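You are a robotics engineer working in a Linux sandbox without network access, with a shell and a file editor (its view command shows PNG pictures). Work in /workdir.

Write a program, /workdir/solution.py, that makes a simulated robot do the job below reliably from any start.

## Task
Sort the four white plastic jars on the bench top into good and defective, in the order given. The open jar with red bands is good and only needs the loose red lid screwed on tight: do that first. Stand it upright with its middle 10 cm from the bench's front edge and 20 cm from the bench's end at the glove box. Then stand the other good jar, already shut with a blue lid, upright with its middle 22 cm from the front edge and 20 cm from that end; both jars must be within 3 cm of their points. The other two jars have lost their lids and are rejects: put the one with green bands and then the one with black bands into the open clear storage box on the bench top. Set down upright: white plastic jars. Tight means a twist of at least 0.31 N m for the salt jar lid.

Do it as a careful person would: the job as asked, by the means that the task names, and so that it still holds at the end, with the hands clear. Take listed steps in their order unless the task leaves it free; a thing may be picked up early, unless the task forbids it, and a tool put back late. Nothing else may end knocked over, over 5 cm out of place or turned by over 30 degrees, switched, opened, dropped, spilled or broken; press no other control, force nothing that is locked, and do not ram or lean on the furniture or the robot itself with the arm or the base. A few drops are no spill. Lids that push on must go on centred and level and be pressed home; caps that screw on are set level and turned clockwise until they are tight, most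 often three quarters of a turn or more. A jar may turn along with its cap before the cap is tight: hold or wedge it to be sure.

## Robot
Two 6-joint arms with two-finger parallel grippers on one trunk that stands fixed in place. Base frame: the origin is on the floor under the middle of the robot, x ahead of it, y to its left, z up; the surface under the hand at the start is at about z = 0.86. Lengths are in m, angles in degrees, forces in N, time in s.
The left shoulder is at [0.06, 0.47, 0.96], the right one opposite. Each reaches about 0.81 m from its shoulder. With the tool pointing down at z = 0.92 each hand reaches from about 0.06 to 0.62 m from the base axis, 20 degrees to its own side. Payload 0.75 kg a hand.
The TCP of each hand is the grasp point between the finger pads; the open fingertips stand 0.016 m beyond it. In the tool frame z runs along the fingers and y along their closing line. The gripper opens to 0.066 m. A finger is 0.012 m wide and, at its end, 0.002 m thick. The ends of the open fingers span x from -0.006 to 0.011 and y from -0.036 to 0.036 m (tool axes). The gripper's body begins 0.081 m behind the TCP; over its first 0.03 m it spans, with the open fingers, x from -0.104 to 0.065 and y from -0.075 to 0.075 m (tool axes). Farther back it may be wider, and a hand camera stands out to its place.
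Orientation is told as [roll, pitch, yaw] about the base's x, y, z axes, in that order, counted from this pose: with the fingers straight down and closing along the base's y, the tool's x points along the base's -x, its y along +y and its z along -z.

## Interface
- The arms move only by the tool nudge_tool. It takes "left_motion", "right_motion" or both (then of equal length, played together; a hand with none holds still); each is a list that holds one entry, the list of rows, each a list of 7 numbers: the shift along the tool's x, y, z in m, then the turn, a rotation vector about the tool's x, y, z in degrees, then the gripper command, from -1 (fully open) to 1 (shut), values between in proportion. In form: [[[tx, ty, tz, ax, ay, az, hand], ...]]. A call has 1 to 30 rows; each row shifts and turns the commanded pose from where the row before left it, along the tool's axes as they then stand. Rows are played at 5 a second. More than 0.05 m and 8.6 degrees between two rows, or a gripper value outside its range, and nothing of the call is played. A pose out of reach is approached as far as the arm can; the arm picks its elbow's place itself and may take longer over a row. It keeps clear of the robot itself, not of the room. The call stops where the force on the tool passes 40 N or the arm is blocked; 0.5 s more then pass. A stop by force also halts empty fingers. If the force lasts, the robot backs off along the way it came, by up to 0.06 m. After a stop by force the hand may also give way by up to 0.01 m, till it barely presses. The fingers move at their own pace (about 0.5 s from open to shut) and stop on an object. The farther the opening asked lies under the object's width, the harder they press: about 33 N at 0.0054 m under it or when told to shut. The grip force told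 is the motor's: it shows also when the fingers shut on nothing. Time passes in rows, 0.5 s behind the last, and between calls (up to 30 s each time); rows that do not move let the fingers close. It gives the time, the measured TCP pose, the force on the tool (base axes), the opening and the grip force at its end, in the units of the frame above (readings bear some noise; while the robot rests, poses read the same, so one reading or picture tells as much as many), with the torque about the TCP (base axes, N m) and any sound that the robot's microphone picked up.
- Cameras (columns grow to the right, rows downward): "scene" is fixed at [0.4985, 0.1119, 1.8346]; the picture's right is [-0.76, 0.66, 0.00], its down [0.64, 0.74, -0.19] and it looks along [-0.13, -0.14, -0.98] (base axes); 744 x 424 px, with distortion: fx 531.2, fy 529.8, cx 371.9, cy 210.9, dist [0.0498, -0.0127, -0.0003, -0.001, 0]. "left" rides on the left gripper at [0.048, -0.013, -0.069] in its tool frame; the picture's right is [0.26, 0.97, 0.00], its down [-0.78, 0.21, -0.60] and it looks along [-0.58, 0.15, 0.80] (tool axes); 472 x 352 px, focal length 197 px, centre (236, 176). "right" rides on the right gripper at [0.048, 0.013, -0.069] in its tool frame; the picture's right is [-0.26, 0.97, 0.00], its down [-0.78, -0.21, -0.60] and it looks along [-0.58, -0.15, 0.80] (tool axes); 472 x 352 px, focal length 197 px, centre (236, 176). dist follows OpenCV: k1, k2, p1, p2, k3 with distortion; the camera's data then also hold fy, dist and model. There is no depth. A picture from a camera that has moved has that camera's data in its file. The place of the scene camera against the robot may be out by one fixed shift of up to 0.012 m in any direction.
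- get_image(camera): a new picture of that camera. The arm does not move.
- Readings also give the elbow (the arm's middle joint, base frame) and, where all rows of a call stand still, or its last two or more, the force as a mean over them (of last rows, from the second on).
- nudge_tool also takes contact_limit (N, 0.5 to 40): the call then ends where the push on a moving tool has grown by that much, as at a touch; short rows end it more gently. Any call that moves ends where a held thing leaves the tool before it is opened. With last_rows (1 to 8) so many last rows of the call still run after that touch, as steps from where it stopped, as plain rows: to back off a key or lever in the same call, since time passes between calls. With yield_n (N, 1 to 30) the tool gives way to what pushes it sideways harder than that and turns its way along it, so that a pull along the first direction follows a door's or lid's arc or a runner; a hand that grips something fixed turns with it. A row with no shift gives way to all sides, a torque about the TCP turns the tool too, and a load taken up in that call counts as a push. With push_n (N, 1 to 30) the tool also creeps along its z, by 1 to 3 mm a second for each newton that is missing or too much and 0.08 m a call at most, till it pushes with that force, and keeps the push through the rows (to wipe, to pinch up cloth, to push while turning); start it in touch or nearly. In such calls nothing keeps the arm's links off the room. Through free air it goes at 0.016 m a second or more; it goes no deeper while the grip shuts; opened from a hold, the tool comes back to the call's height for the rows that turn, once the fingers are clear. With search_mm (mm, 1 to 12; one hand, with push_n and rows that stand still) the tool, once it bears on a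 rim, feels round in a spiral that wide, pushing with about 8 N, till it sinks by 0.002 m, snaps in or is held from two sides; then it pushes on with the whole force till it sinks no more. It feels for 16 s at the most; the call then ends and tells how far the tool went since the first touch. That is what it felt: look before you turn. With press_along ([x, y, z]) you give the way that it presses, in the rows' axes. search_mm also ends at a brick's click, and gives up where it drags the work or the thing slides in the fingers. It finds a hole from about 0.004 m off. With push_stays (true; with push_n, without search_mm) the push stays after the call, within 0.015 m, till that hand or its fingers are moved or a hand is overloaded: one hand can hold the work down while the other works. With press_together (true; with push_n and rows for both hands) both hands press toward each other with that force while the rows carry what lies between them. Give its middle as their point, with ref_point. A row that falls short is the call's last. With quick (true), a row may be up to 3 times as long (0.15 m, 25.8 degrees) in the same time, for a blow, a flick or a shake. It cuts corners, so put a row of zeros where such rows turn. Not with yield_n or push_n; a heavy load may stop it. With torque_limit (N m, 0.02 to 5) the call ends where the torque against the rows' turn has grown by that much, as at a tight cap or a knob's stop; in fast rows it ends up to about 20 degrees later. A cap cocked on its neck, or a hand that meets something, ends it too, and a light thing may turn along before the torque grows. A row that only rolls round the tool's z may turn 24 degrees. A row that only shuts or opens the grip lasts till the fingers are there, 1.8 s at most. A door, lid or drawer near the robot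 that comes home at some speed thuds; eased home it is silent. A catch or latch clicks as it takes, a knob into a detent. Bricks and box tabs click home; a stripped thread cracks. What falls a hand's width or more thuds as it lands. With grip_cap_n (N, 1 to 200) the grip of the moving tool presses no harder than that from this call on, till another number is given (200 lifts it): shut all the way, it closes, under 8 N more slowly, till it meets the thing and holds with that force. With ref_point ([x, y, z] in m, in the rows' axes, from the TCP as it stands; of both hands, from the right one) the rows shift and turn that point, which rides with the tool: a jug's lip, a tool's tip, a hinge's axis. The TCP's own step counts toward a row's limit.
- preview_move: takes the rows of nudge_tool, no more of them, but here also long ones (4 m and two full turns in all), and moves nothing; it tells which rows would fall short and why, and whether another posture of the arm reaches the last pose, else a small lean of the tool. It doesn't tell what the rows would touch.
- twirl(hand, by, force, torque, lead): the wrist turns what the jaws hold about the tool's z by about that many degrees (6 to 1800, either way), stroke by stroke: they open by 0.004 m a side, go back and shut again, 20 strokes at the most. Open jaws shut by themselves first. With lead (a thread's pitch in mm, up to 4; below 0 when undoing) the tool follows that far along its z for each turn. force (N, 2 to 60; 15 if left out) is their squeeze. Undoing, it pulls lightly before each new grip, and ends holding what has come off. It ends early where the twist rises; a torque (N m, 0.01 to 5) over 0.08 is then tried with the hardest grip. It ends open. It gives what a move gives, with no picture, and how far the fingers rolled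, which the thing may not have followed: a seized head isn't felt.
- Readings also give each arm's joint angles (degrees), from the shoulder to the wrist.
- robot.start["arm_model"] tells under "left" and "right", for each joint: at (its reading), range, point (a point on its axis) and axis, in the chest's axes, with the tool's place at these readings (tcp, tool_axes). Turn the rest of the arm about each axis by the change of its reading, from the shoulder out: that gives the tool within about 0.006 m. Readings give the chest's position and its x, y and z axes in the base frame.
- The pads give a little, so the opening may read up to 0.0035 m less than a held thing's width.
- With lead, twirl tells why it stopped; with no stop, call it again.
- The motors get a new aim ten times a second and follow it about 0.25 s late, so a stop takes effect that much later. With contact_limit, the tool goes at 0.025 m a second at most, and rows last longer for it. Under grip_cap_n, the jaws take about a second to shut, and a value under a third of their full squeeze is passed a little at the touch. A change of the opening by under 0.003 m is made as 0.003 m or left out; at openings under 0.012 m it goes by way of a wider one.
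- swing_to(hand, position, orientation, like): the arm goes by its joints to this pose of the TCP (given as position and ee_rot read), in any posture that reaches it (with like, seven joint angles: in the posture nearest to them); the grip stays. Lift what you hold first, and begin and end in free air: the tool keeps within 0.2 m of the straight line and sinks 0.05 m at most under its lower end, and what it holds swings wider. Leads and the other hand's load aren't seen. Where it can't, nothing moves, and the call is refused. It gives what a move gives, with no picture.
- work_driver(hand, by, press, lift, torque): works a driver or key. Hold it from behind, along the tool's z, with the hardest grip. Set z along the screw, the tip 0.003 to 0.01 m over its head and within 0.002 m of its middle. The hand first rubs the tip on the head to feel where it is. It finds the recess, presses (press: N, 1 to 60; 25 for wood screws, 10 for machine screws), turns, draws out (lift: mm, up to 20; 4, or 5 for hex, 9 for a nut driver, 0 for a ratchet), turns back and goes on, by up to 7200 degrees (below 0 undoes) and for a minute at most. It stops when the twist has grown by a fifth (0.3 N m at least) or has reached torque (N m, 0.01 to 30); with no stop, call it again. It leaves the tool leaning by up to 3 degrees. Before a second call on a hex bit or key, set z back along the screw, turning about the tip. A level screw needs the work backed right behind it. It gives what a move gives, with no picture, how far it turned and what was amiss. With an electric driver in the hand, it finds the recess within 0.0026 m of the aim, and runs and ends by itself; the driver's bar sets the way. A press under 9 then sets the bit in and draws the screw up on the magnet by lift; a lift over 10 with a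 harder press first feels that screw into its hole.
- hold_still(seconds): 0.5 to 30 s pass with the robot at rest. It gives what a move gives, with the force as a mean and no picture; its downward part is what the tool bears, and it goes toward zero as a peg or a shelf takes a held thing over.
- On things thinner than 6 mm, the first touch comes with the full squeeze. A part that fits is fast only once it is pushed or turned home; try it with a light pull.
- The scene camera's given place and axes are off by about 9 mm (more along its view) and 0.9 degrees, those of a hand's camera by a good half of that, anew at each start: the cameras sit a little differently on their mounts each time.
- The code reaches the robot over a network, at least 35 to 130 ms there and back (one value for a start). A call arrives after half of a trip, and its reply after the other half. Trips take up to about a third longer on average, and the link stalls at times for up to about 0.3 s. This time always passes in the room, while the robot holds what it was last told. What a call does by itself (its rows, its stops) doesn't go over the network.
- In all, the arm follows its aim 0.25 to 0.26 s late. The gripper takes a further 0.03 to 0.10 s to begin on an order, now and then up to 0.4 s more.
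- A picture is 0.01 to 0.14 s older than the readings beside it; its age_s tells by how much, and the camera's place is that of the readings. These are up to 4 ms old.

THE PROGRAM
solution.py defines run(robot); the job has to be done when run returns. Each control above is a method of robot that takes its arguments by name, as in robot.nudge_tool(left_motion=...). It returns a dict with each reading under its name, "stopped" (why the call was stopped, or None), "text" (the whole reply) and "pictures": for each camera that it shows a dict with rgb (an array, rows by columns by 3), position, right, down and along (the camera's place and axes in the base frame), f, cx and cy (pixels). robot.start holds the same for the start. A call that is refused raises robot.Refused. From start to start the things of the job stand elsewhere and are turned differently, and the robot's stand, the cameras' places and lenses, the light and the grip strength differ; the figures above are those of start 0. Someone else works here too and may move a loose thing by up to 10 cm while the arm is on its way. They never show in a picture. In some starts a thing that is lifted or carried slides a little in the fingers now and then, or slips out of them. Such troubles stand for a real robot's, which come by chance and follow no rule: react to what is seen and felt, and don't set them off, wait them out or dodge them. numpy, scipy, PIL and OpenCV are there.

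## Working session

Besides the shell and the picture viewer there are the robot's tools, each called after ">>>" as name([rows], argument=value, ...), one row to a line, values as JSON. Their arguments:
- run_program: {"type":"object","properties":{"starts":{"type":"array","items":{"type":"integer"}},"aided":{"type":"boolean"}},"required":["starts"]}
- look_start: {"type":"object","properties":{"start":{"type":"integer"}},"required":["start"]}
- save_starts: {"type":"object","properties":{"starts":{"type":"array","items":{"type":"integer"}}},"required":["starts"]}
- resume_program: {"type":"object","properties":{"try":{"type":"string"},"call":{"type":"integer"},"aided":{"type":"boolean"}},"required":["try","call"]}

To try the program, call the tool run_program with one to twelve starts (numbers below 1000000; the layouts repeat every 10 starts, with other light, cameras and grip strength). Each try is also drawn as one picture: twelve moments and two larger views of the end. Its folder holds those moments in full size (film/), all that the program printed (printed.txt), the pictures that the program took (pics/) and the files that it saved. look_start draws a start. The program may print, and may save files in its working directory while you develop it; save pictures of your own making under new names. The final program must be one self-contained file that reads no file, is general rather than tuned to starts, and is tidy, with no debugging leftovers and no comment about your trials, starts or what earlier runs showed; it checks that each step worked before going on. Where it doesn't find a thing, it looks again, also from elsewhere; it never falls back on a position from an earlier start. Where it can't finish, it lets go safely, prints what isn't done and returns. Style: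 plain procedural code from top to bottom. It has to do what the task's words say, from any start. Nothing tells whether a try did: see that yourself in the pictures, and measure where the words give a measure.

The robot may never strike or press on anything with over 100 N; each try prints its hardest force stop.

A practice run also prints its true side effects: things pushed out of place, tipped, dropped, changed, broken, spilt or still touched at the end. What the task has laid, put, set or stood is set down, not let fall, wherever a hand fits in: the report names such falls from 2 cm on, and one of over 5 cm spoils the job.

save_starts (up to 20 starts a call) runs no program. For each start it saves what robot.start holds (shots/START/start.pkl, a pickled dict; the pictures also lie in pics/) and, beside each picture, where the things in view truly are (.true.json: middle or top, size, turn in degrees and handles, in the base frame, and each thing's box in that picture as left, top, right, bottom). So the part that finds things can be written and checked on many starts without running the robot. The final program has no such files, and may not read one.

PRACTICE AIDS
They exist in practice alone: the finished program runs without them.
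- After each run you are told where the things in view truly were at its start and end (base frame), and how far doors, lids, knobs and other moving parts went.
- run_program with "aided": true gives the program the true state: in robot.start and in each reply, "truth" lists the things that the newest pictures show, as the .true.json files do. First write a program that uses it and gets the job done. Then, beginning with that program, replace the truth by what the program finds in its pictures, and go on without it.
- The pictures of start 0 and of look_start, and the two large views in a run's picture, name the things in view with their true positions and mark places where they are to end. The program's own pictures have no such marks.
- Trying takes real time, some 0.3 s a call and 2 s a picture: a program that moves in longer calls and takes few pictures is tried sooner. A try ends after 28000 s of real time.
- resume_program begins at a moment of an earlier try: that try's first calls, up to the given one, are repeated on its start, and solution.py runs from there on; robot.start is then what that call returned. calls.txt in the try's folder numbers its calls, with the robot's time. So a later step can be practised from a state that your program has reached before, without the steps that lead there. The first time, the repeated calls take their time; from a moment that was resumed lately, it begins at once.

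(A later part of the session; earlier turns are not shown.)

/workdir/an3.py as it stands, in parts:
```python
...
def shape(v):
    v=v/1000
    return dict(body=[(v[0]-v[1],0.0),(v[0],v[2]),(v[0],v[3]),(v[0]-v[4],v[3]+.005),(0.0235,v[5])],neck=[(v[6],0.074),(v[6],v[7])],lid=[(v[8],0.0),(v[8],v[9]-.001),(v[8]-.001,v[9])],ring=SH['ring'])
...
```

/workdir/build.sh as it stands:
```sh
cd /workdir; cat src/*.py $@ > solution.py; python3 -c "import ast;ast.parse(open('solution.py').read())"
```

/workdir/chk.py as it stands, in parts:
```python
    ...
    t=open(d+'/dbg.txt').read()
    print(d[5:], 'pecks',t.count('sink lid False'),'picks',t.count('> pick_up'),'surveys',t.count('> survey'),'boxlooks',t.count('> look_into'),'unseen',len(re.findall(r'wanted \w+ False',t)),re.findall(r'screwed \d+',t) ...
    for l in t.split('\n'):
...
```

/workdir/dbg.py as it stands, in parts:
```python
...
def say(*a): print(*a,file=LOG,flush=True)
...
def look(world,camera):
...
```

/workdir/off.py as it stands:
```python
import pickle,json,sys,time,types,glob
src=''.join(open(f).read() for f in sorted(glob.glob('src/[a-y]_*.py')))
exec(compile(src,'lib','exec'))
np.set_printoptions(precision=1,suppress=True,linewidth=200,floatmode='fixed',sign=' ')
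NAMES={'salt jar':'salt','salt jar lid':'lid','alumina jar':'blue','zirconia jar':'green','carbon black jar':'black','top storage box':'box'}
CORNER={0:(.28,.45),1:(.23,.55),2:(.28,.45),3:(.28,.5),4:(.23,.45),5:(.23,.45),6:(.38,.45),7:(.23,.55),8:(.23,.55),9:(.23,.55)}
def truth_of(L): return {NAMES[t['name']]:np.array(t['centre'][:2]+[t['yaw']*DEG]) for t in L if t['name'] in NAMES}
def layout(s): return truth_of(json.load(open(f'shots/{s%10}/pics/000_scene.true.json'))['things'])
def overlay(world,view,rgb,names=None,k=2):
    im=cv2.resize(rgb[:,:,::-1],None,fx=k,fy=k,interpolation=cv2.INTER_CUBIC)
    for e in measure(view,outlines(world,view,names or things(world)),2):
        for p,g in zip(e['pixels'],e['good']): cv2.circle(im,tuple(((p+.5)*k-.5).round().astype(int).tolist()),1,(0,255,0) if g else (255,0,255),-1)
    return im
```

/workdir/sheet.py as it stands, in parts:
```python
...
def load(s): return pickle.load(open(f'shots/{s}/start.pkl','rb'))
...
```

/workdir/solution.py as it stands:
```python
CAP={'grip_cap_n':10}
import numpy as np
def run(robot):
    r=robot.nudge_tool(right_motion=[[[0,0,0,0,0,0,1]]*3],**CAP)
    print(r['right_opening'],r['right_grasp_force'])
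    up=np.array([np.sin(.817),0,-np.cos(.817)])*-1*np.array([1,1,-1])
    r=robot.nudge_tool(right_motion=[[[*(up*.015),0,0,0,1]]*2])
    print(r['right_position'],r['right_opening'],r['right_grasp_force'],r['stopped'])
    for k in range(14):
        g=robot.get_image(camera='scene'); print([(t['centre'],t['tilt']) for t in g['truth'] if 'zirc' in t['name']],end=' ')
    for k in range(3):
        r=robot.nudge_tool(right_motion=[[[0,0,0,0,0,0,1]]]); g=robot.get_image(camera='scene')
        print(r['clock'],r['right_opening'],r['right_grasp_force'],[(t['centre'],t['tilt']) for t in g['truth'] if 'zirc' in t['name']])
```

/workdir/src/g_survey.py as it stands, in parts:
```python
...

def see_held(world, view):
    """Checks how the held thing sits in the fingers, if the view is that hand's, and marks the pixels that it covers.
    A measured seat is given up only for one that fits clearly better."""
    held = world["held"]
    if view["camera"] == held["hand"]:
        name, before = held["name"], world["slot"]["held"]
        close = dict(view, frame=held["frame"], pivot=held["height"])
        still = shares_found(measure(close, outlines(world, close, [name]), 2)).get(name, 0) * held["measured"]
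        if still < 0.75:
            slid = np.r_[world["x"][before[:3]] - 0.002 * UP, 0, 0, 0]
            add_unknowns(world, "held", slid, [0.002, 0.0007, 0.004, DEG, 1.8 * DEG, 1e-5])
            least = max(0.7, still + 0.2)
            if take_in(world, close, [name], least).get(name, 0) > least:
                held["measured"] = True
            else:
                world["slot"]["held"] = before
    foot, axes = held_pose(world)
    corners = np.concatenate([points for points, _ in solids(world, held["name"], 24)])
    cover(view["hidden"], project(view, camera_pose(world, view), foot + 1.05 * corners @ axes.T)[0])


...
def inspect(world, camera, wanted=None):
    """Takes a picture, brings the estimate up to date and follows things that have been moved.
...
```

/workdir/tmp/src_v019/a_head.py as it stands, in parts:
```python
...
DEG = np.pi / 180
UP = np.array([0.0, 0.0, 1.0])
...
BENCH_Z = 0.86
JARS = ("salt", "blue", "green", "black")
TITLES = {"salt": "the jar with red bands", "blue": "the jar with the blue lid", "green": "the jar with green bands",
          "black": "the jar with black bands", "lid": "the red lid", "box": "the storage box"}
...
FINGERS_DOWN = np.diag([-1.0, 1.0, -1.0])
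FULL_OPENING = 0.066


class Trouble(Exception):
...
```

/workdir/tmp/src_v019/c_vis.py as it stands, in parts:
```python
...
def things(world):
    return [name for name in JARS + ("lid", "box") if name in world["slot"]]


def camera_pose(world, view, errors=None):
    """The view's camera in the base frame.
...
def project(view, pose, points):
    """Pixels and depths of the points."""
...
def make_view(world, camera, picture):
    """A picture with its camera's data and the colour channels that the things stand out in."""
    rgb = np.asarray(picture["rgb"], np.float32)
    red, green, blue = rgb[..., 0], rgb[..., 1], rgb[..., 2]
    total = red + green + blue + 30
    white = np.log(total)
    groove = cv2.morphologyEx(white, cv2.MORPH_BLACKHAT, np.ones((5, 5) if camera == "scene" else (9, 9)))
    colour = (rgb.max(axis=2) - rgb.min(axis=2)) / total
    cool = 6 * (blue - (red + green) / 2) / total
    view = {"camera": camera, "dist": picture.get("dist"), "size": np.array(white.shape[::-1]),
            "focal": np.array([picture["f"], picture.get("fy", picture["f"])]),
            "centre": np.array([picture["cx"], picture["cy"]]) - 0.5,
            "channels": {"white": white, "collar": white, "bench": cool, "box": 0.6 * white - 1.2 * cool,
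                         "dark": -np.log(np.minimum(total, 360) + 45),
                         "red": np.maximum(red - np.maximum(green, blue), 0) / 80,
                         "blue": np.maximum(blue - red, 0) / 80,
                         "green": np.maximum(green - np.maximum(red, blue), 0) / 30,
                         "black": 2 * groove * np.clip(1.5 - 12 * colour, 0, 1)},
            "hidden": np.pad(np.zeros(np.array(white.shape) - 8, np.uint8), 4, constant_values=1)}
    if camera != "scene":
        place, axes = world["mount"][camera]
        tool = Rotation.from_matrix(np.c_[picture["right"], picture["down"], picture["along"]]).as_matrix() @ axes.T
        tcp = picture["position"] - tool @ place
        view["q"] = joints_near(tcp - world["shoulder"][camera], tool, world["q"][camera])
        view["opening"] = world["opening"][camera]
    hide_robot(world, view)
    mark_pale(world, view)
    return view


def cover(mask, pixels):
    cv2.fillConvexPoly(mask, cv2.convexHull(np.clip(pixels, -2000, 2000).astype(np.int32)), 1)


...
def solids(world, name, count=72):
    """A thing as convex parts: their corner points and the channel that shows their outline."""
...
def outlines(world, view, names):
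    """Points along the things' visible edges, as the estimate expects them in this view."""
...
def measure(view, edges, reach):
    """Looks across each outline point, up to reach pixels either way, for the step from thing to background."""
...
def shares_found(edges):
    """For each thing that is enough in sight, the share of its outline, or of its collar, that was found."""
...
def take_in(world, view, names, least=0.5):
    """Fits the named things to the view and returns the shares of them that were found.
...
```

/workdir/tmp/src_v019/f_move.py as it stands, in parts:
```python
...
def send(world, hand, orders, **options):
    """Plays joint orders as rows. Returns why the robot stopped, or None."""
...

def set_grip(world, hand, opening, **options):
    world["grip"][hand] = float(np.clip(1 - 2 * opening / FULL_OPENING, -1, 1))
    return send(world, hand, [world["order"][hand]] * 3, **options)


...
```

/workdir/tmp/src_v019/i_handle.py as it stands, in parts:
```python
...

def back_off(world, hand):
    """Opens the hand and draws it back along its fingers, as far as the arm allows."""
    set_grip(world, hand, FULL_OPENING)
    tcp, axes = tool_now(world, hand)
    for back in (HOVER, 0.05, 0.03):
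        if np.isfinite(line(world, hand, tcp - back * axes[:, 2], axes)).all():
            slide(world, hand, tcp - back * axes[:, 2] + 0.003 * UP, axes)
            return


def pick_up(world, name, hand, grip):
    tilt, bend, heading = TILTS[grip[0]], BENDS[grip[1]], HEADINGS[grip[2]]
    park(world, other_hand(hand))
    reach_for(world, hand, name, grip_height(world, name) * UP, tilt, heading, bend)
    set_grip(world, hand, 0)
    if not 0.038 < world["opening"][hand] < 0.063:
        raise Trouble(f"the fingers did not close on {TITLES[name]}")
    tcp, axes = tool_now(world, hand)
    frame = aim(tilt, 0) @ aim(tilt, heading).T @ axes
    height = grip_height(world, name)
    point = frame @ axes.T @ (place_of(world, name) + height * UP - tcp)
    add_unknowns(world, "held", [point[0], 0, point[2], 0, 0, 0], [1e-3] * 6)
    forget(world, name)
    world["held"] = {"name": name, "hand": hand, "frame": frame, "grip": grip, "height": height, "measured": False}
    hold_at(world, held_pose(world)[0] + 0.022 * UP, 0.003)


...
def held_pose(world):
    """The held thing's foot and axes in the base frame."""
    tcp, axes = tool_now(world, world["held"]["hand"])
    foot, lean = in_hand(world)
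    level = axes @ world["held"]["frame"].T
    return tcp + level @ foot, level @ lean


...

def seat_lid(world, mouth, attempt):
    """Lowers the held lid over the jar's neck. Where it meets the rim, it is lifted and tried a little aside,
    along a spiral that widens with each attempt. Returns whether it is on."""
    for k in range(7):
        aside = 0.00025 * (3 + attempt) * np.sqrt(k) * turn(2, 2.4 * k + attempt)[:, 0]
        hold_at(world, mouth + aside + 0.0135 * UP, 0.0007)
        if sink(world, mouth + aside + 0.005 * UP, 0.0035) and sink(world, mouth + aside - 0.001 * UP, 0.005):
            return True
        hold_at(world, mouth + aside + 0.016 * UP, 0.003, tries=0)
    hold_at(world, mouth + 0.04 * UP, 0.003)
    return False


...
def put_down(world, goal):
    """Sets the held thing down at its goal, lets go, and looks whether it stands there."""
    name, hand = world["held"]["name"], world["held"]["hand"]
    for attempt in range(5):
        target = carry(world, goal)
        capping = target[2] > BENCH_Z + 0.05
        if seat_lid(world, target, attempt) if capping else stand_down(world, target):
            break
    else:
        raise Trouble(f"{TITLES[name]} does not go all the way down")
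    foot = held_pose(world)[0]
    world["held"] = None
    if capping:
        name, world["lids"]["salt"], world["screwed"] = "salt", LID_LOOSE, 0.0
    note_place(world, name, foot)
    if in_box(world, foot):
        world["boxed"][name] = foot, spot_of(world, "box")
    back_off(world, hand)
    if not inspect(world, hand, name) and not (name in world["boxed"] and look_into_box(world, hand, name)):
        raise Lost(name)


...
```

```bash
cd /workdir; cat > t20.py <<'EOF'
exec(open('off.py').read())
import copy
out=[]
fs=sorted(glob.glob('runs/01[5-9]_*/f*.pkl')+glob.glob('runs/02[0-2]_*/f*.pkl'))
for f in fs:
    snap,camera,what=pickle.load(open(f,'rb'))
    if what not in JARS: continue
    row=[]
    for mode in (0,.5,1):
        w=pickle.loads(snap); p=w['pic']; w.setdefault('last seen',{})
        v=make_view(w,camera,p); rgb=np.asarray(p['rgb'],np.float32)
        v['channels']['white']=np.log((1-mode)*rgb.sum(2)+mode*3*rgb.max(2)+30)
        if w['held']:
            foot,axes=held_pose(w); corners=np.concatenate([q for q,_ in solids(w,w['held']['name'],24)])
            cover(v['hidden'],project(v,camera_pose(w,v),foot+1.05*corners@axes.T)[0])
        row.append(take_in(w,v,things(w)).get(what,0))
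    out.append(row); print(f[5:],what,'boxed' if what in w['boxed'] else '',np.round(row,2).tolist(),flush=True)
print(np.mean(out,0)*100)
EOF
timeout 550 python3 t20.py 2>&1 | grep -v boxed | tail -40
```

```text
015_start110/f055.pkl green  [0, 0, 0]
015_start110/f060.pkl green  [0.39, 0.39, 0.36]
015_start110/f071.pkl green  [0.61, 0.61, 0.61]
015_start111/f007.pkl salt  [0.6, 0.68, 0.7]
015_start111/f011.pkl salt  [0.62, 0.67, 0.69]
015_start111/f039.pkl green  [0, 0, 0]
015_start112/f089.pkl green  [0.03, 0.03, 0.03]
016_start116/f071.pkl black  [0.07, 0.05, 0.06]
016_start117/f034.pkl green  [0.15, 0.17, 0.17]
016_start117/f037.pkl green  [0.6, 0.59, 0.59]
016_start118/f012.pkl salt  [0.58, 0.61, 0.62]
016_start118/f013.pkl salt  [0.58, 0.59, 0.61]
016_start118/f035.pkl green  [0.2, 0.19, 0.17]
016_start125/f043.pkl green  [0.11, 0.1, 0.02]
017_start126/f030.pkl salt  [0.52, 0.55, 0.56]
017_start126/f032.pkl salt  [0.01, 0.01, 0.0]
017_start126/f106.pkl blue  [0.09, 0.08, 0.05]
017_start127/f011.pkl salt  [0.09, 0.01, 0.12]
017_start127/f036.pkl blue  [0.06, 0.06, 0.05]
017_start129/f014.pkl salt  [0.02, 0.02, 0.02]
017_start129/f043.pkl blue  [0.05, 0.13, 0.14]
017_start129/f056.pkl green  [0, 0, 0]
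017_start130/f058.pkl blue  [0.13, 0.16, 0.13]
017_start131/f032.pkl salt  [0.58, 0.62, 0.71]
017_start131/f056.pkl blue  [0.05, 0.03, 0.03]
017_start133/f021.pkl salt  [0.51, 0.49, 0.49]
017_start133/f026.pkl salt  [0.33, 0.4, 0.45]
017_start133/f033.pkl salt  [0.36, 0.35, 0.36]
017_start133/f036.pkl salt  [0.37, 0.37, 0.34]
019_start151/f027.pkl salt  [0.6, 0.64, 0.73]
019_start151/f055.pkl green  [0.03, 0.03, 0.02]
022_start411/f007.pkl salt  [0.49, 0.6, 0.67]
[ 31.7  32.2  33.5]
```

```bash
cd /workdir; python3 - <<'EOF'
import re
def sub(f,a,b):
    t=open(f).read(); assert t.count(a)==1,(f,a,t.count(a)); open(f,'w').write(t.replace(a,b))
sub('src/c_vis.py','''    white = np.log(total)
    groove = cv2.morphologyEx(white, cv2.MORPH_BLACKHAT,''','''    light = np.log(total)
    groove = cv2.morphologyEx(light, cv2.MORPH_BLACKHAT,''')
sub('src/c_vis.py','np.array(white.shape[::-1])','np.array(light.shape[::-1])')
sub('src/c_vis.py','np.array(white.shape) - 8','np.array(light.shape) - 8')
sub('src/c_vis.py','''{"white": white, "collar": white, "bench": cool, "box": 0.6 * white - 1.2 * cool,
                         "dark": -np.log(np.minimum(total, 360) + 45),''','''{"white": np.log(3 * rgb.max(axis=2) + 30), "collar": light, "bench": cool,
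                         "box": 0.6 * light - 1.2 * cool,
                         "dark": -np.log(np.minimum(total, 360) + 45),''')
sub('src/f_move.py','''def set_grip(world, hand, opening, **options):
    world["grip"][hand] = float(np.clip(1 - 2 * opening / FULL_OPENING, -1, 1))
    return send(world, hand, [world["order"][hand]] * 3, **options)
''','''def set_grip(world, hand, opening, force=FULL_SQUEEZE):
    world["grip"][hand] = float(np.clip(1 - 2 * opening / FULL_OPENING, -1, 1))
    send(world, hand, [world["order"][hand]] * 3, grip_cap_n=force)
''')
sub('src/a_head.py','FULL_OPENING = 0.066\n','FULL_OPENING = 0.066\nFULL_SQUEEZE, LIGHT_SQUEEZE = 200, 12\n')
sub('src/a_head.py','JARS = ("salt", "blue", "green", "black")\n','REJECTS = ("green", "black")\nJARS = ("salt", "blue") + REJECTS\n')
sub('src/i_handle.py','''    set_grip(world, hand, 0)
    if not 0.038''','''    set_grip(world, hand, 0, LIGHT_SQUEEZE if name in REJECTS else FULL_SQUEEZE)
    if not 0.038''')
sub('src/g_survey.py','''def see_held(world, view):
    """Checks how the held thing sits in the fingers, if the view is that hand's, and marks the pixels that it covers.
    A measured seat is given up only for one that fits clearly better."""
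    held = world["held"]
    if view["camera"] == held["hand"]:
        name, before = held["name"], world["slot"]["held"]
        close = dict(view, frame=held["frame"], pivot=held["height"])
        still = shares_found(measure(close, outlines(world, close, [name]), 2)).get(name, 0) * held["measured"]
        if still < 0.75:
''','''def see_held(world, view):
    """Checks how the held thing sits in the fingers, if the view is that hand's, and marks the pixels that it covers.
    A measured seat is given up only for one that fits clearly better."""
    held = world["held"]
    if view["camera"] == held["hand"]:
        name, before = held["name"], world["slot"]["held"]
        close = dict(view, frame=held["frame"], pivot=held["height"])
        held["found"] = shares_found(measure(close, outlines(world, close, [name]), 2)).get(name, 0)
        still = held["found"] * held["measured"]
        if still < 0.75:
''')
sub('src/g_survey.py','''            if take_in(world, close, [name], least).get(name, 0) > least:
                held["measured"] = True
''','''            share = take_in(world, close, [name], least).get(name, 0)
            if share > least:
                held.update(measured=True, found=share)
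''')
sub('src/i_handle.py','''def seat_lid(world, mouth, attempt):
    """Lowers the held lid over the jar's neck. Where it meets the rim, it is lifted and tried a little aside,
    along a spiral that widens with each attempt. Returns whether it is on."""
''','''def sits_level(world, mouth, least):
    """Whether a picture shows the held lid level and down on the neck, with at least that share of its outline."""
    look(world, world["held"]["hand"])
    foot, axes = held_pose(world)
    return world["held"]["found"] >= least and axes[2, 2] > np.cos(5 * DEG) and foot[2] < mouth[2] + 0.005


def seat_lid(world, mouth, attempt):
    """Lowers the held lid over the jar's neck. Where it meets the rim, it is lifted and tried a little aside,
    along a spiral that widens with each attempt. Returns whether it is on and has not tipped in the fingers."""
''')
sub('src/i_handle.py','''0.001 * UP, 0.005):
            return True
''','''0.001 * UP, 0.005):
            if sits_level(world, mouth, 0.55 - 0.1 * attempt):
                return True
            break
''')
sub('src/i_handle.py','''    back_off(world, hand)
    if not inspect(world, hand, name) and''','''    for opening in world["opening"][hand] + np.array([-0.0005, 0.0027]):
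        set_grip(world, hand, opening)
    back_off(world, hand)
    if not inspect(world, hand, name) and''')
sub('src/i_handle.py','''its goal, lets go, and looks''','''its goal, lets go slowly, and looks''')
EOF
grep -n "set_grip" src/*.py | cut -c1-140; cat >> dbg.py <<'EOF'
_sl=sits_level
def sits_level(world,mouth,least):
    r=_sl(world,mouth,least); f,a=held_pose(world); say('   LEVEL',r,'%.2f tilt %.1f dz %.1f'%(world['held']['found'],np.arccos(a[2,2])/DEG,(f[2]-mouth[2])*1e3)); return r
EOF
sed -i "s/'pecks',t.count('sink lid False'),/'pecks',t.count('sink lid False'),'level',re.findall(r'LEVEL (\\\\w)\\\\w+ (\\\\S+)',t),/" chk.py; head -c 900 t6.py
```

```text
src/f_move.py:90:def set_grip(world, hand, opening, force=FULL_SQUEEZE):
src/i_handle.py:24:    set_grip(world, hand, FULL_OPENING)
src/i_handle.py:36:    set_grip(world, hand, 0, LIGHT_SQUEEZE if name in REJECTS else FULL_SQUEEZE)
src/i_handle.py:151:        set_grip(world, hand, opening)
src/j_cap.py:64:        set_grip(world, hand, 0)
src/j_cap.py:77:        set_grip(world, hand, FULL_OPENING)
src/j_cap.py:91:    set_grip(world, holder, 0)
exec(open('off.py').read())
L=sorted(glob.glob('runs/00[78]_start*/log.pkl'),key=lambda f:int(f.split('start')[1].split('/')[0]))
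if len(sys.argv)>1: L=[f for f in L if f.split('start')[1].split('/')[0] in sys.argv[1:]]
def park(*a): pass
def travel(*a): pass
for f in L:
    s=int(f.split('start')[1].split('/')[0]); st,log=pickle.load(open(f,'rb')); w=new_world(types.SimpleNamespace(start=st)); T=layout(s); t0=time.time()
    todo=list(log)
    def viewpoints(w,h,*a): return [0 for c,r,p in log if c==h]
    def look(w,cam):
        c,r,p=todo.pop(0); assert c==cam; note_readings(w,r); return make_view(w,c,p)
    survey(w,JARS+('lid','box')); note_readings(w,log[-1][1])
    for h in HANDS: start_afresh(w,h)
    e=np.array([(place_of(w,n)[:2]-T[n][:2])*1e3 for n in things(w)]); m=e[:5].mean(0)
    print(s,'goal',(to_base(w,[.1,-.2])-CORNER[s%10]-np.array([.1,-.2]))*1e3-m,'err',m,(e-m).rave
```

```bash
cd /workdir; timeout 560 python3 t6.py 2>&1 | cut -c1-220; bash build.sh dbg.py
```

```text
0 goal [ 4.4 -0.7] err [ 5.7 -6.2] [ 0.6  0.8  0.8 -0.4 -0.7 -1.0 -0.6 -0.1 -0.0  0.7 -2.1  0.0] yaw -0.8 9.0s
1 goal [-3.7 -4.0] err [-1.3  2.9] [-0.3  0.1 -0.1  0.3  0.2 -0.0  0.3 -0.2 -0.2 -0.2  0.5 -0.8] yaw 0.3 9.5s
2 goal [ 5.4 -2.3] err [-5.2 -9.4] [ 0.9  0.9  0.9 -1.0 -0.7 -1.1 -1.0  0.1 -0.1  1.1 -3.4 -0.3] yaw -0.6 8.5s
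3 goal [ 3.7 -1.8] err [ 4.9  1.0] [ 0.4  0.5  0.4 -0.6 -0.4 -0.4 -0.3  0.2 -0.2  0.4 -2.2 -1.1] yaw -0.3 9.4s
4 goal [-2.2 -4.0] err [-1.8 -4.0] [ 0.3  0.3  0.1 -0.4  0.1 -0.1 -0.3 -0.0 -0.2  0.3  2.5 -4.4] yaw 0.0 10.8s
6 goal [-0.7 -1.3] err [-5.3  1.3] [-0.3  0.5 -0.1  0.3 -0.0 -0.6  0.4 -0.1 -0.0 -0.1  1.4 -3.1] yaw 0.9 8.5s
7 goal [ 1.6  2.0] err [-2.6 -2.9] [ 1.0  1.0  1.0 -1.6 -0.9 -1.2 -1.0  0.5 -0.2  1.4 -3.6  0.0] yaw -0.9 8.6s
8 goal [-0.2 -0.7] err [ 4.2  0.7] [-0.3  0.4  0.5  0.4  0.3 -0.0 -0.1 -0.5 -0.4 -0.2  0.2 -1.4] yaw -0.3 9.2s
9 goal [-0.2 -1.8] err [ 0.2 -0.2] [ 0.1  0.2 -0.1 -0.2 -0.1  0.0  0.2 -0.1  0.0  0.0  0.1 -0.2] yaw 0.2 10.3s
15 goal [ 2.7 -4.2] err [ 1.3  6.2] [-0.3 -0.1 -0.5  0.3  0.0  0.4  0.7 -0.3  0.0 -0.4  1.6 -0.6] yaw 0.6 9.4s
16 goal [-2.0 -1.6] err [ 0.0 -2.4] [ 0.1  1.0  0.6 -0.2 -0.1 -1.3 -0.2  0.1 -0.3  0.5  0.3 -2.0] yaw 0.6 14.6s
```

>>> run_program(starts=[500,501,502,503,504,505,506,507,508,509], aided=true)

```text
start 500: the program ran to its end; ended at 469 s after 451 calls; force stops 0; side effects: none; picture: runs/033_start500/film.png
truly, at the start (base frame, m): salt jar middle [0.401, 0.108, 0.906], turned 127.0 degrees; front strip of the bench top [0.42, -0.6, 0.86], turned -90.0 degrees; alumina jar middle [0.581, 0.082, 0.906], turned -171.0 degrees; zirconia jar middle [0.599, -0.058, 0.906], turned -111.0 degrees; top storage box middle [0.454, -0.302, 0.911], turned 176.0 degrees; carbon black jar middle [0.427, -0.072, 0.906], turned 33.0 degrees; salt jar lid middle [0.375, 0.01, 0.868], turned -90.0 degrees; alumina jar lid middle [0.581, 0.082, 0.948], turned -171.0 degrees; airlock door clamp middle [0.693, 0.095, 1.1], turned to -0.0 degrees (shut 0.0, open 90.0)
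truly, at the end (base frame, m): salt jar middle [0.382, 0.245, 0.906], turned 127.0 degrees; front strip of the bench top [0.42, -0.6, 0.86], turned -90.0 degrees; alumina jar middle [0.504, 0.246, 0.906], turned -121.0 degrees; zirconia jar middle [0.457, -0.257, 0.91], turned 175.0 degrees; top storage box middle [0.454, -0.302, 0.911], turned 176.0 degrees; carbon black jar middle [0.452, -0.346, 0.91], turned 13.0 degrees; salt jar lid middle [0.382, 0.245, 0.949], turned 14.0 degrees; alumina jar lid middle [0.504, 0.246, 0.948], turned -121.0 degrees
truly, parts that move: airlock door clamp turns from 0 (shut) to 90 (open) degrees: -0 at the start, -0 to -0 on the way, -0 at the end; argon refill valve turns from 0 (shut) to 90 (open) degrees: -0 at the start, -0 to -0 on the way, -0 at the end; box lamp button slides from 0 (shut) to 2 (open) mm: -0 at the start, -0 to -0 on the way, -0 at the end; vacuum valve turns from 0 (shut) to 90 (open) degrees: -0 at the start, -0 to -0 on the way, -0 at the end; vacuum pump button slides from 0 (shut) to 2 (open) mm: -0 at the start, -0 to -0 on the way, -0 at the end; airlock door turns from 0 (shut) to 100 (open) degrees: 0 at the start, 0 to 0 on the way, 0 at the end; balance tare button slides from 0 (shut) to 2 (open) mm: -0 at the start, -0 to -0 on the way, -0 at the end; balance left door slides from 0 (shut) to 150 (open) mm: 0 at the start, 0 to 0 on the way, 0 at the end
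Done.

start 501: the program ran to its end; ended at 875 s after 759 calls; force stops 0; side effects: none; picture: runs/033_start501/film.png
truly, at the start (base frame, m): salt jar middle [0.316, 0.092, 0.906], turned -176.0 degrees; front strip of the bench top [0.37, -0.5, 0.86], turned -90.0 degrees; alumina jar middle [0.515, 0.073, 0.906], turned -114.0 degrees; zirconia jar middle [0.513, -0.062, 0.906], turned -71.0 degrees; top storage box middle [0.342, -0.296, 0.911], turned 24.0 degrees; carbon black jar middle [0.355, -0.083, 0.906], turned -105.0 degrees; alumina jar lid middle [0.515, 0.073, 0.948], turned -114.0 degrees; salt jar lid middle [0.29, 0.0, 0.868], turned -90.0 degrees; airlock door clamp middle [0.643, 0.195, 1.1], turned to -0.0 degrees (shut 0.0, open 90.0); sponge middle [0.56, 0.18, 0.876]; teaspoon middle [0.54, -0.37, 0.867], turned -86.0 degrees; argon refill valve middle [0.633, 0.347, 1.025], turned to -0.0 degrees (shut 0.0, open 90.0); marker pen middle [0.55, 0.34, 0.869], turned -82.0 degrees; balance tare button middle [0.652, -0.4, 0.917], slid to -0.0 (shut 0.0, open 0.002)
truly, at the end (base frame, m): salt jar middle [0.327, 0.345, 0.906], turned 157.0 degrees; front strip of the bench top [0.37, -0.5, 0.86], turned -90.0 degrees; alumina jar middle [0.449, 0.347, 0.906], turned -114.0 degrees; zirconia jar middle [0.337, -0.249, 0.91], turned -66.0 degrees; top storage box middle [0.342, -0.296, 0.911], turned 24.0 degrees; carbon black jar middle [0.286, 0.078, 0.89], turned 133.0 degrees; salt jar lid middle [0.327, 0.345, 0.949], turned -16.0 degrees; alumina jar lid middle [0.449, 0.347, 0.948], turned -114.0 degrees
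truly, parts that move: airlock door clamp turns from 0 (shut) to 90 (open) degrees: -0 at the start, -0 to -0 on the way, -0 at the end; argon refill valve turns from 0 (shut) to 90 (open) degrees: -0 at the start, -0 to -0 on the way, -0 at the end; balance tare button slides from 0 (shut) to 2 (open) mm: -0 at the start, -0 to -0 on the way, -0 at the end; box lamp button slides from 0 (shut) to 2 (open) mm: -0 at the start, -0 to -0 on the way, -0 at the end; vacuum valve turns from 0 (shut) to 90 (open) degrees: -0 at the start, -0 to -0 on the way, -0 at the end; vacuum pump button slides from 0 (shut) to 2 (open) mm: -0 at the start, -0 to -0 on the way, -0 at the end; airlock door turns from 0 (shut) to 100 (open) degrees: 0 at the start, 0 to 0 on the way, 0 at the end
The jar with red bands has slipped out of the fingers.
Lost sight of the jar with red bands.
The jar with green bands has slipped out of the fingers.
Lost sight of the jar with green bands.
The jar with black bands has slipped out of the fingers.
Lost sight of the jar with black bands.
Lost sight of the jar with black bands.
Lost sight of the jar with black bands.
Lost sight of the jar with black bands.
Lost sight of the jar with black bands.
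Not done: putting the jar with black bands into the box.

start 502: the program ran to its end; ended at 679 s after 643 calls; force stops 0; side effects: none; picture: runs/033_start502/film.png
truly, at the start (base frame, m): salt jar middle [0.38, 0.015, 0.906], turned -90.0 degrees; front strip of the bench top [0.42, -0.6, 0.86], turned -90.0 degrees; alumina jar middle [0.552, -0.022, 0.906], turned 55.0 degrees; zirconia jar middle [0.538, -0.147, 0.906], turned -94.0 degrees; top storage box middle [0.412, -0.4, 0.911], turned 9.0 degrees; carbon black jar middle [0.396, -0.16, 0.906], turned 6.0 degrees; salt jar lid middle [0.34, -0.065, 0.868], turned -90.0 degrees; alumina jar lid middle [0.552, -0.022, 0.948], turned 55.0 degrees; airlock door clamp middle [0.693, 0.095, 1.1], turned to -0.0 degrees (shut 0.0, open 90.0); sponge middle [0.61, 0.115, 0.876]
truly, at the end (base frame, m): salt jar middle [0.383, 0.246, 0.906], turned -88.0 degrees; front strip of the bench top [0.42, -0.6, 0.86], turned -90.0 degrees; alumina jar middle [0.503, 0.245, 0.906], turned 65.0 degrees; zirconia jar middle [0.418, -0.353, 0.91], turned -97.0 degrees; top storage box middle [0.412, -0.4, 0.911], turned 9.0 degrees; carbon black jar middle [0.403, -0.446, 0.91], turned 7.0 degrees; salt jar lid middle [0.383, 0.246, 0.949], turned 68.0 degrees; alumina jar lid middle [0.503, 0.245, 0.948], turned 65.0 degrees
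truly, parts that move: airlock door clamp turns from 0 (shut) to 90 (open) degrees: -0 at the start, -0 to -0 on the way, -0 at the end; argon refill valve turns from 0 (shut) to 90 (open) degrees: -0 at the start, -0 to -0 on the way, -0 at the end; box lamp button slides from 0 (shut) to 2 (open) mm: -0 at the start, -0 to -0 on the way, -0 at the end; vacuum valve turns from 0 (shut) to 90 (open) degrees: -0 at the start, -0 to -0 on the way, -0 at the end; vacuum pump button slides from 0 (shut) to 2 (open) mm: -0 at the start, -0 to -0 on the way, -0 at the end; airlock door turns from 0 (shut) to 100 (open) degrees: 0 at the start, 0 to 0 on the way, 0 at the end; balance tare button slides from 0 (shut) to 2 (open) mm: -0 at the start, -0 to -0 on the way, -0 at the end; balance left door slides from 0 (shut) to 150 (open) mm: 0 at the start, 0 to 0 on the way, 0 at the end
Done.

start 503: the program ran to its end; ended at 379 s after 342 calls; force stops 0; side effects: none; picture: runs/033_start503/film.png
truly, at the start (base frame, m): salt jar middle [0.385, 0.126, 0.906], turned 118.0 degrees; front strip of the bench top [0.42, -0.55, 0.86], turned -90.0 degrees; alumina jar middle [0.541, 0.096, 0.906], turned -33.0 degrees; zirconia jar middle [0.537, -0.053, 0.906], turned -177.0 degrees; top storage box middle [0.396, -0.299, 0.911], turned 109.0 degrees; carbon black jar middle [0.382, -0.084, 0.906], turned -130.0 degrees; salt jar lid middle [0.34, 0.027, 0.868], turned -90.0 degrees; alumina jar lid middle [0.541, 0.096, 0.948], turned -33.0 degrees; airlock door clamp middle [0.693, 0.145, 1.1], turned to -0.0 degrees (shut 0.0, open 90.0)
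truly, at the end (base frame, m): salt jar middle [0.383, 0.297, 0.906], turned 117.0 degrees; front strip of the bench top [0.42, -0.55, 0.86], turned -90.0 degrees; alumina jar middle [0.504, 0.295, 0.906], turned -33.0 degrees; zirconia jar middle [0.44, -0.282, 0.91], turned -128.0 degrees; top storage box middle [0.396, -0.299, 0.911], turned 109.0 degrees; carbon black jar middle [0.355, -0.313, 0.91], turned -130.0 degrees; salt jar lid middle [0.383, 0.297, 0.949], turned 10.0 degrees; alumina jar lid middle [0.504, 0.295, 0.948], turned -33.0 degrees
truly, parts that move: airlock door clamp turns from 0 (shut) to 90 (open) degrees: -0 at the start, -0 to -0 on the way, -0 at the end; argon refill valve turns from 0 (shut) to 90 (open) degrees: -0 at the start, -0 to -0 on the way, -0 at the end; box lamp button slides from 0 (shut) to 2 (open) mm: -0 at the start, -0 to -0 on the way, -0 at the end; vacuum valve turns from 0 (shut) to 90 (open) degrees: -0 at the start, -0 to -0 on the way, -0 at the end; vacuum pump button slides from 0 (shut) to 2 (open) mm: -0 at the start, -0 to -0 on the way, -0 at the end; airlock door turns from 0 (shut) to 100 (open) degrees: 0 at the start, 0 to 0 on the way, 0 at the end; balance tare button slides from 0 (shut) to 2 (open) mm: -0 at the start, -0 to -0 on the way, -0 at the end; balance left door slides from 0 (shut) to 150 (open) mm: 0 at the start, 0 to 0 on the way, 0 at the end
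Done.

start 504: the program ran to its end; ended at 422 s after 385 calls; force stops 0; side effects: none; picture: runs/033_start504/film.png
truly, at the start (base frame, m): salt jar middle [0.348, 0.051, 0.906], turned -4.0 degrees; front strip of the bench top [0.37, -0.6, 0.86], turned -90.0 degrees; alumina jar middle [0.513, 0.028, 0.906], turned -12.0 degrees; zirconia jar middle [0.498, -0.108, 0.906], turned -78.0 degrees; top storage box middle [0.333, -0.363, 0.911], turned -144.0 degrees; carbon black jar middle [0.35, -0.146, 0.906], turned -90.0 degrees; salt jar lid middle [0.29, -0.046, 0.868], turned -90.0 degrees; alumina jar lid middle [0.513, 0.028, 0.948], turned -12.0 degrees; airlock door clamp middle [0.643, 0.095, 1.1], turned to -0.0 degrees (shut 0.0, open 90.0); sponge middle [0.56, 0.134, 0.876]; argon refill valve middle [0.633, 0.247, 1.025], turned to -0.0 degrees (shut 0.0, open 90.0); marker pen middle [0.55, 0.294, 0.869], turned -82.0 degrees
truly, at the end (base frame, m): salt jar middle [0.33, 0.245, 0.906], turned -4.0 degrees; front strip of the bench top [0.37, -0.6, 0.86], turned -90.0 degrees; alumina jar middle [0.45, 0.246, 0.906], turned 38.0 degrees; zirconia jar middle [0.373, -0.39, 0.91], turned -78.0 degrees; top storage box middle [0.333, -0.363, 0.911], turned -144.0 degrees; carbon black jar middle [0.293, -0.325, 0.91], turned -103.0 degrees; salt jar lid middle [0.33, 0.245, 0.949], turned 20.0 degrees; alumina jar lid middle [0.45, 0.246, 0.948], turned 38.0 degrees
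truly, parts that move: airlock door clamp turns from 0 (shut) to 90 (open) degrees: -0 at the start, -0 to -0 on the way, -0 at the end; argon refill valve turns from 0 (shut) to 90 (open) degrees: -0 at the start, -0 to -0 on the way, -0 at the end; box lamp button slides from 0 (shut) to 2 (open) mm: -0 at the start, -0 to -0 on the way, -0 at the end; vacuum valve turns from 0 (shut) to 90 (open) degrees: -0 at the start, -0 to -0 on the way, -0 at the end; vacuum pump button slides from 0 (shut) to 2 (open) mm: -0 at the start, -0 to -0 on the way, -0 at the end; airlock door turns from 0 (shut) to 100 (open) degrees: 0 at the start, 0 to 0 on the way, 0 at the end; balance tare button slides from 0 (shut) to 2 (open) mm: -0 at the start, -0 to -0 on the way, -0 at the end; balance left door slides from 0 (shut) to 150 (open) mm: 0 at the start, 0 to 0 on the way, 0 at the end
Done.

start 505: the program ran to its end; ended at 553 s after 516 calls; force stops 6, the hardest at 48 N; side effects: none; picture: runs/033_start505/film.png
truly, at the start (base frame, m): salt jar middle [0.395, 0.095, 0.906], turned 139.0 degrees; front strip of the bench top [0.37, -0.6, 0.86], turned -90.0 degrees; alumina jar middle [0.575, 0.072, 0.906], turned -127.0 degrees; zirconia jar middle [0.576, -0.071, 0.906], turned -153.0 degrees; top storage box middle [0.377, -0.314, 0.911], turned -24.0 degrees; carbon black jar middle [0.399, -0.092, 0.906], turned 127.0 degrees; salt jar lid middle [0.348, 0.01, 0.868], turned -90.0 degrees; alumina jar lid middle [0.575, 0.072, 0.948], turned -127.0 degrees; airlock door clamp middle [0.643, 0.095, 1.1], turned to -0.0 degrees (shut 0.0, open 90.0); argon refill valve middle [0.633, 0.247, 1.025], turned to -0.0 degrees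 (shut 0.0, open 90.0); vacuum valve middle [0.633, 0.382, 1.025], turned to -0.0 degrees (shut 0.0, open 90.0); sponge middle [0.618, 0.19, 0.876]; box lamp button middle [0.657, 0.247, 0.925], slid to -0.0 (shut 0.0, open 0.002); marker pen middle [0.608, 0.35, 0.869], turned -82.0 degrees
truly, at the end (base frame, m): salt jar middle [0.332, 0.245, 0.906], turned 144.0 degrees; alumina jar middle [0.45, 0.247, 0.906], turned -65.0 degrees; zirconia jar middle [0.396, -0.271, 0.91], turned 171.0 degrees; top storage box middle [0.377, -0.314, 0.911], turned -24.0 degrees; carbon black jar middle [0.377, -0.36, 0.91], turned 89.0 degrees; salt jar lid middle [0.332, 0.245, 0.949], turned 12.0 degrees; alumina jar lid middle [0.45, 0.247, 0.948], turned -65.0 degrees
truly, parts that move: airlock door clamp turns from 0 (shut) to 90 (open) degrees: -0 at the start, -0 to -0 on the way, -0 at the end; argon refill valve turns from 0 (shut) to 90 (open) degrees: -0 at the start, -0 to -0 on the way, -0 at the end; vacuum valve turns from 0 (shut) to 90 (open) degrees: -0 at the start, -0 to -0 on the way, -0 at the end; box lamp button slides from 0 (shut) to 2 (open) mm: -0 at the start, -0 to -0 on the way, -0 at the end; vacuum pump button slides from 0 (shut) to 2 (open) mm: -0 at the start, -0 to -0 on the way, -0 at the end; airlock door turns from 0 (shut) to 100 (open) degrees: 0 at the start, 0 to 0 on the way, 0 at the end; balance tare button slides from 0 (shut) to 2 (open) mm: -0 at the start, -0 to -0 on the way, -0 at the end; balance left door slides from 0 (shut) to 150 (open) mm: 0 at the start, 0 to 0 on the way, 0 at the end
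Lost sight of the jar with red bands.
Done.

start 506: the program ran to its end; ended at 664 s after 633 calls; force stops 0; side effects: none; picture: runs/033_start506/film.png
truly, at the start (base frame, m): salt jar middle [0.465, -0.029, 0.906], turned 161.0 degrees; front strip of the bench top [0.52, -0.6, 0.86], turned -90.0 degrees; alumina jar middle [0.654, -0.064, 0.906], turned 149.0 degrees; zirconia jar middle [0.683, -0.2, 0.906], turned -48.0 degrees; top storage box middle [0.501, -0.414, 0.911], turned -53.0 degrees; carbon black jar middle [0.49, -0.224, 0.906], turned -174.0 degrees; salt jar lid middle [0.44, -0.117, 0.868], turned -90.0 degrees; alumina jar lid middle [0.654, -0.064, 0.948], turned 149.0 degrees
truly, at the end (base frame, m): salt jar middle [0.477, 0.25, 0.906], turned 160.0 degrees; front strip of the bench top [0.52, -0.6, 0.86], turned -90.0 degrees; alumina jar middle [0.596, 0.246, 0.906], turned 160.0 degrees; zirconia jar middle [0.551, -0.358, 0.91], turned -10.0 degrees; top storage box middle [0.501, -0.414, 0.911], turned -53.0 degrees; carbon black jar middle [0.474, -0.453, 0.91], turned 176.0 degrees; salt jar lid middle [0.477, 0.25, 0.949], turned 17.0 degrees
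truly, parts that move: airlock door clamp turns from 0 (shut) to 90 (open) degrees: -0 at the start, -0 to -0 on the way, -0 at the end; argon refill valve turns from 0 (shut) to 90 (open) degrees: -0 at the start, -0 to -0 on the way, -0 at the end; box lamp button slides from 0 (shut) to 2 (open) mm: -0 at the start, -0 to -0 on the way, -0 at the end; vacuum valve turns from 0 (shut) to 90 (open) degrees: -0 at the start, -0 to -0 on the way, -0 at the end; vacuum pump button slides from 0 (shut) to 2 (open) mm: -0 at the start, -0 to -0 on the way, -0 at the end; airlock door turns from 0 (shut) to 100 (open) degrees: 0 at the start, 0 to 0 on the way, 0 at the end; balance tare button slides from 0 (shut) to 2 (open) mm: -0 at the start, -0 to -0 on the way, -0 at the end; balance left door slides from 0 (shut) to 150 (open) mm: 0 at the start, 0 to 0 on the way, 0 at the end
The jar with red bands has slipped out of the fingers.
Lost sight of the jar with red bands.
The jar with red bands has slipped out of the fingers.
Lost sight of the jar with red bands.
Done.

start 507: the program ran to its end; ended at 431 s after 401 calls; force stops 0; side effects: none; picture: runs/033_start507/film.png
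truly, at the start (base frame, m): salt jar middle [0.431, 0.19, 0.906], turned 25.0 degrees; front strip of the bench top [0.37, -0.5, 0.86], turned -90.0 degrees; alumina jar middle [0.609, 0.154, 0.906], turned -14.0 degrees; zirconia jar middle [0.584, 0.044, 0.906], turned -127.0 degrees; top storage box middle [0.428, -0.154, 0.911], turned 80.0 degrees; carbon black jar middle [0.441, 0.022, 0.906], turned 106.0 degrees; airlock door clamp middle [0.643, 0.195, 1.1], turned to -0.0 degrees (shut 0.0, open 90.0); salt jar lid middle [0.385, 0.11, 0.868], turned -90.0 degrees; argon refill valve middle [0.633, 0.347, 1.025], turned to -0.0 degrees (shut 0.0, open 90.0); teaspoon middle [0.54, -0.37, 0.867], turned -86.0 degrees; alumina jar lid middle [0.609, 0.154, 0.948], turned -14.0 degrees; vacuum valve middle [0.633, 0.482, 1.025], turned to -0.0 degrees (shut 0.0, open 90.0); balance tare button middle [0.652, -0.4, 0.917], slid to -0.0 (shut 0.0, open 0.002); box lamp button middle [0.657, 0.347, 0.925], slid to -0.0 (shut 0.0, open 0.002)
truly, at the end (base frame, m): salt jar middle [0.333, 0.348, 0.906], turned 26.0 degrees; front strip of the bench top [0.37, -0.5, 0.86], turned -90.0 degrees; alumina jar middle [0.453, 0.346, 0.906], turned 66.0 degrees; zirconia jar middle [0.479, -0.148, 0.91], turned -117.0 degrees; top storage box middle [0.428, -0.154, 0.911], turned 80.0 degrees; carbon black jar middle [0.385, -0.146, 0.91], turned 135.0 degrees; salt jar lid middle [0.333, 0.348, 0.949], turned 10.0 degrees; alumina jar lid middle [0.453, 0.346, 0.948], turned 66.0 degrees
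truly, parts that move: airlock door clamp turns from 0 (shut) to 90 (open) degrees: -0 at the start, -0 to -0 on the way, -0 at the end; argon refill valve turns from 0 (shut) to 90 (open) degrees: -0 at the start, -0 to -0 on the way, -0 at the end; vacuum valve turns from 0 (shut) to 90 (open) degrees: -0 at the start, -0 to -0 on the way, -0 at the end; balance tare button slides from 0 (shut) to 2 (open) mm: -0 at the start, -0 to -0 on the way, -0 at the end; box lamp button slides from 0 (shut) to 2 (open) mm: -0 at the start, -0 to -0 on the way, -0 at the end; vacuum pump button slides from 0 (shut) to 2 (open) mm: -0 at the start, -0 to -0 on the way, -0 at the end; airlock door turns from 0 (shut) to 100 (open) degrees: 0 at the start, 0 to 0 on the way, 0 at the end; balance left door slides from 0 (shut) to 150 (open) mm: 0 at the start, 0 to 0 on the way, 0 at the end
Done.

start 508: the program ran to its end; ended at 438 s after 385 calls; force stops 0; side effects: none; picture: runs/033_start508/film.png
truly, at the start (base frame, m): salt jar middle [0.42, 0.195, 0.906], turned 80.0 degrees; front strip of the bench top [0.37, -0.5, 0.86], turned -90.0 degrees; alumina jar middle [0.592, 0.177, 0.906], turned 118.0 degrees; zirconia jar middle [0.625, 0.019, 0.906], turned -156.0 degrees; top storage box middle [0.355, -0.239, 0.911], turned -3.0 degrees; carbon black jar middle [0.443, 0.008, 0.906], turned -99.0 degrees; salt jar lid middle [0.376, 0.11, 0.868], turned -90.0 degrees; airlock door clamp middle [0.643, 0.195, 1.1], turned to -0.0 degrees (shut 0.0, open 90.0); alumina jar lid middle [0.592, 0.177, 0.948], turned 118.0 degrees; teaspoon middle [0.54, -0.37, 0.867], turned -86.0 degrees; argon refill valve middle [0.633, 0.347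, 1.025], turned to -0.0 degrees (shut 0.0, open 90.0); balance tare button middle [0.652, -0.4, 0.917], slid to -0.0 (shut 0.0, open 0.002)
truly, at the end (base frame, m): salt jar middle [0.332, 0.345, 0.906], turned 80.0 degrees; front strip of the bench top [0.37, -0.5, 0.86], turned -90.0 degrees; alumina jar middle [0.452, 0.347, 0.906], turned 168.0 degrees; zirconia jar middle [0.373, -0.196, 0.91], turned 178.0 degrees; top storage box middle [0.355, -0.239, 0.911], turned -3.0 degrees; carbon black jar middle [0.351, -0.283, 0.91], turned -145.0 degrees; salt jar lid middle [0.332, 0.345, 0.949], turned 11.0 degrees; alumina jar lid middle [0.452, 0.347, 0.948], turned 168.0 degrees
truly, parts that move: airlock door clamp turns from 0 (shut) to 90 (open) degrees: -0 at the start, -0 to -0 on the way, -0 at the end; argon refill valve turns from 0 (shut) to 90 (open) degrees: -0 at the start, -0 to -0 on the way, -0 at the end; balance tare button slides from 0 (shut) to 2 (open) mm: -0 at the start, -0 to -0 on the way, -0 at the end; box lamp button slides from 0 (shut) to 2 (open) mm: -0 at the start, -0 to -0 on the way, -0 at the end; vacuum valve turns from 0 (shut) to 90 (open) degrees: -0 at the start, -0 to -0 on the way, -0 at the end; vacuum pump button slides from 0 (shut) to 2 (open) mm: -0 at the start, -0 to -0 on the way, -0 at the end; airlock door turns from 0 (shut) to 100 (open) degrees: 0 at the start, 0 to 0 on the way, 0 at the end; balance left door slides from 0 (shut) to 150 (open) mm: 0 at the start, 0 to 0 on the way, 0 at the end
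Trouble: the jar with green bands has been moved.
Done.

start 509: the program ran to its end; ended at 384 s after 350 calls; force stops 0; side effects: none; picture: runs/033_start509/film.png
truly, at the start (base frame, m): salt jar middle [0.344, 0.125, 0.906], turned 82.0 degrees; front strip of the bench top [0.37, -0.5, 0.86], turned -90.0 degrees; alumina jar middle [0.522, 0.091, 0.906], turned -101.0 degrees; zirconia jar middle [0.519, -0.036, 0.906], turned 43.0 degrees; top storage box middle [0.367, -0.199, 0.911], turned -80.0 degrees; carbon black jar middle [0.35, -0.029, 0.906], turned -8.0 degrees; airlock door clamp middle [0.643, 0.195, 1.1], turned to -0.0 degrees (shut 0.0, open 90.0); alumina jar lid middle [0.522, 0.091, 0.948], turned -101.0 degrees; argon refill valve middle [0.633, 0.347, 1.025], turned to -0.0 degrees (shut 0.0, open 90.0); salt jar lid middle [0.29, 0.044, 0.868], turned -90.0 degrees; sponge middle [0.56, 0.224, 0.876]; marker pen middle [0.55, 0.384, 0.869], turned -82.0 degrees; teaspoon middle [0.54, -0.37, 0.867], turned -86.0 degrees; vacuum valve middle [0.633, 0.482, 1.025], turned to -0.0 degrees (shut 0.0, open 90.0); box lamp button middle [0.657, 0.347, 0.925], slid to -0.0 (shut 0.0, open 0.002); balance tare button middle [0.652, -0.4, 0.917], slid to -0.0 (shut 0.0, open 0.002)
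truly, at the end (base frame, m): salt jar middle [0.33, 0.348, 0.906], turned 78.0 degrees; alumina jar middle [0.451, 0.347, 0.906], turned -71.0 degrees; zirconia jar middle [0.407, -0.18, 0.91], turned 87.0 degrees; top storage box middle [0.367, -0.199, 0.911], turned -80.0 degrees; carbon black jar middle [0.32, -0.206, 0.91], turned -8.0 degrees; salt jar lid middle [0.33, 0.348, 0.949], turned 6.0 degrees; alumina jar lid middle [0.451, 0.347, 0.948], turned -71.0 degrees
truly, parts that move: airlock door clamp turns from 0 (shut) to 90 (open) degrees: -0 at the start, -0 to -0 on the way, -0 at the end; argon refill valve turns from 0 (shut) to 90 (open) degrees: -0 at the start, -0 to -0 on the way, -0 at the end; vacuum valve turns from 0 (shut) to 90 (open) degrees: -0 at the start, -0 to -0 on the way, -0 at the end; box lamp button slides from 0 (shut) to 2 (open) mm: -0 at the start, -0 to -0 on the way, -0 at the end; balance tare button slides from 0 (shut) to 2 (open) mm: -0 at the start, -0 to -0 on the way, -0 at the end; vacuum pump button slides from 0 (shut) to 2 (open) mm: -0 at the start, -0 to -0 on the way, -0 at the end; airlock door turns from 0 (shut) to 100 (open) degrees: 0 at the start, 0 to 0 on the way, 0 at the end; balance left door slides from 0 (shut) to 150 (open) mm: 0 at the start, 0 to 0 on the way, 0 at the end
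Done.
```

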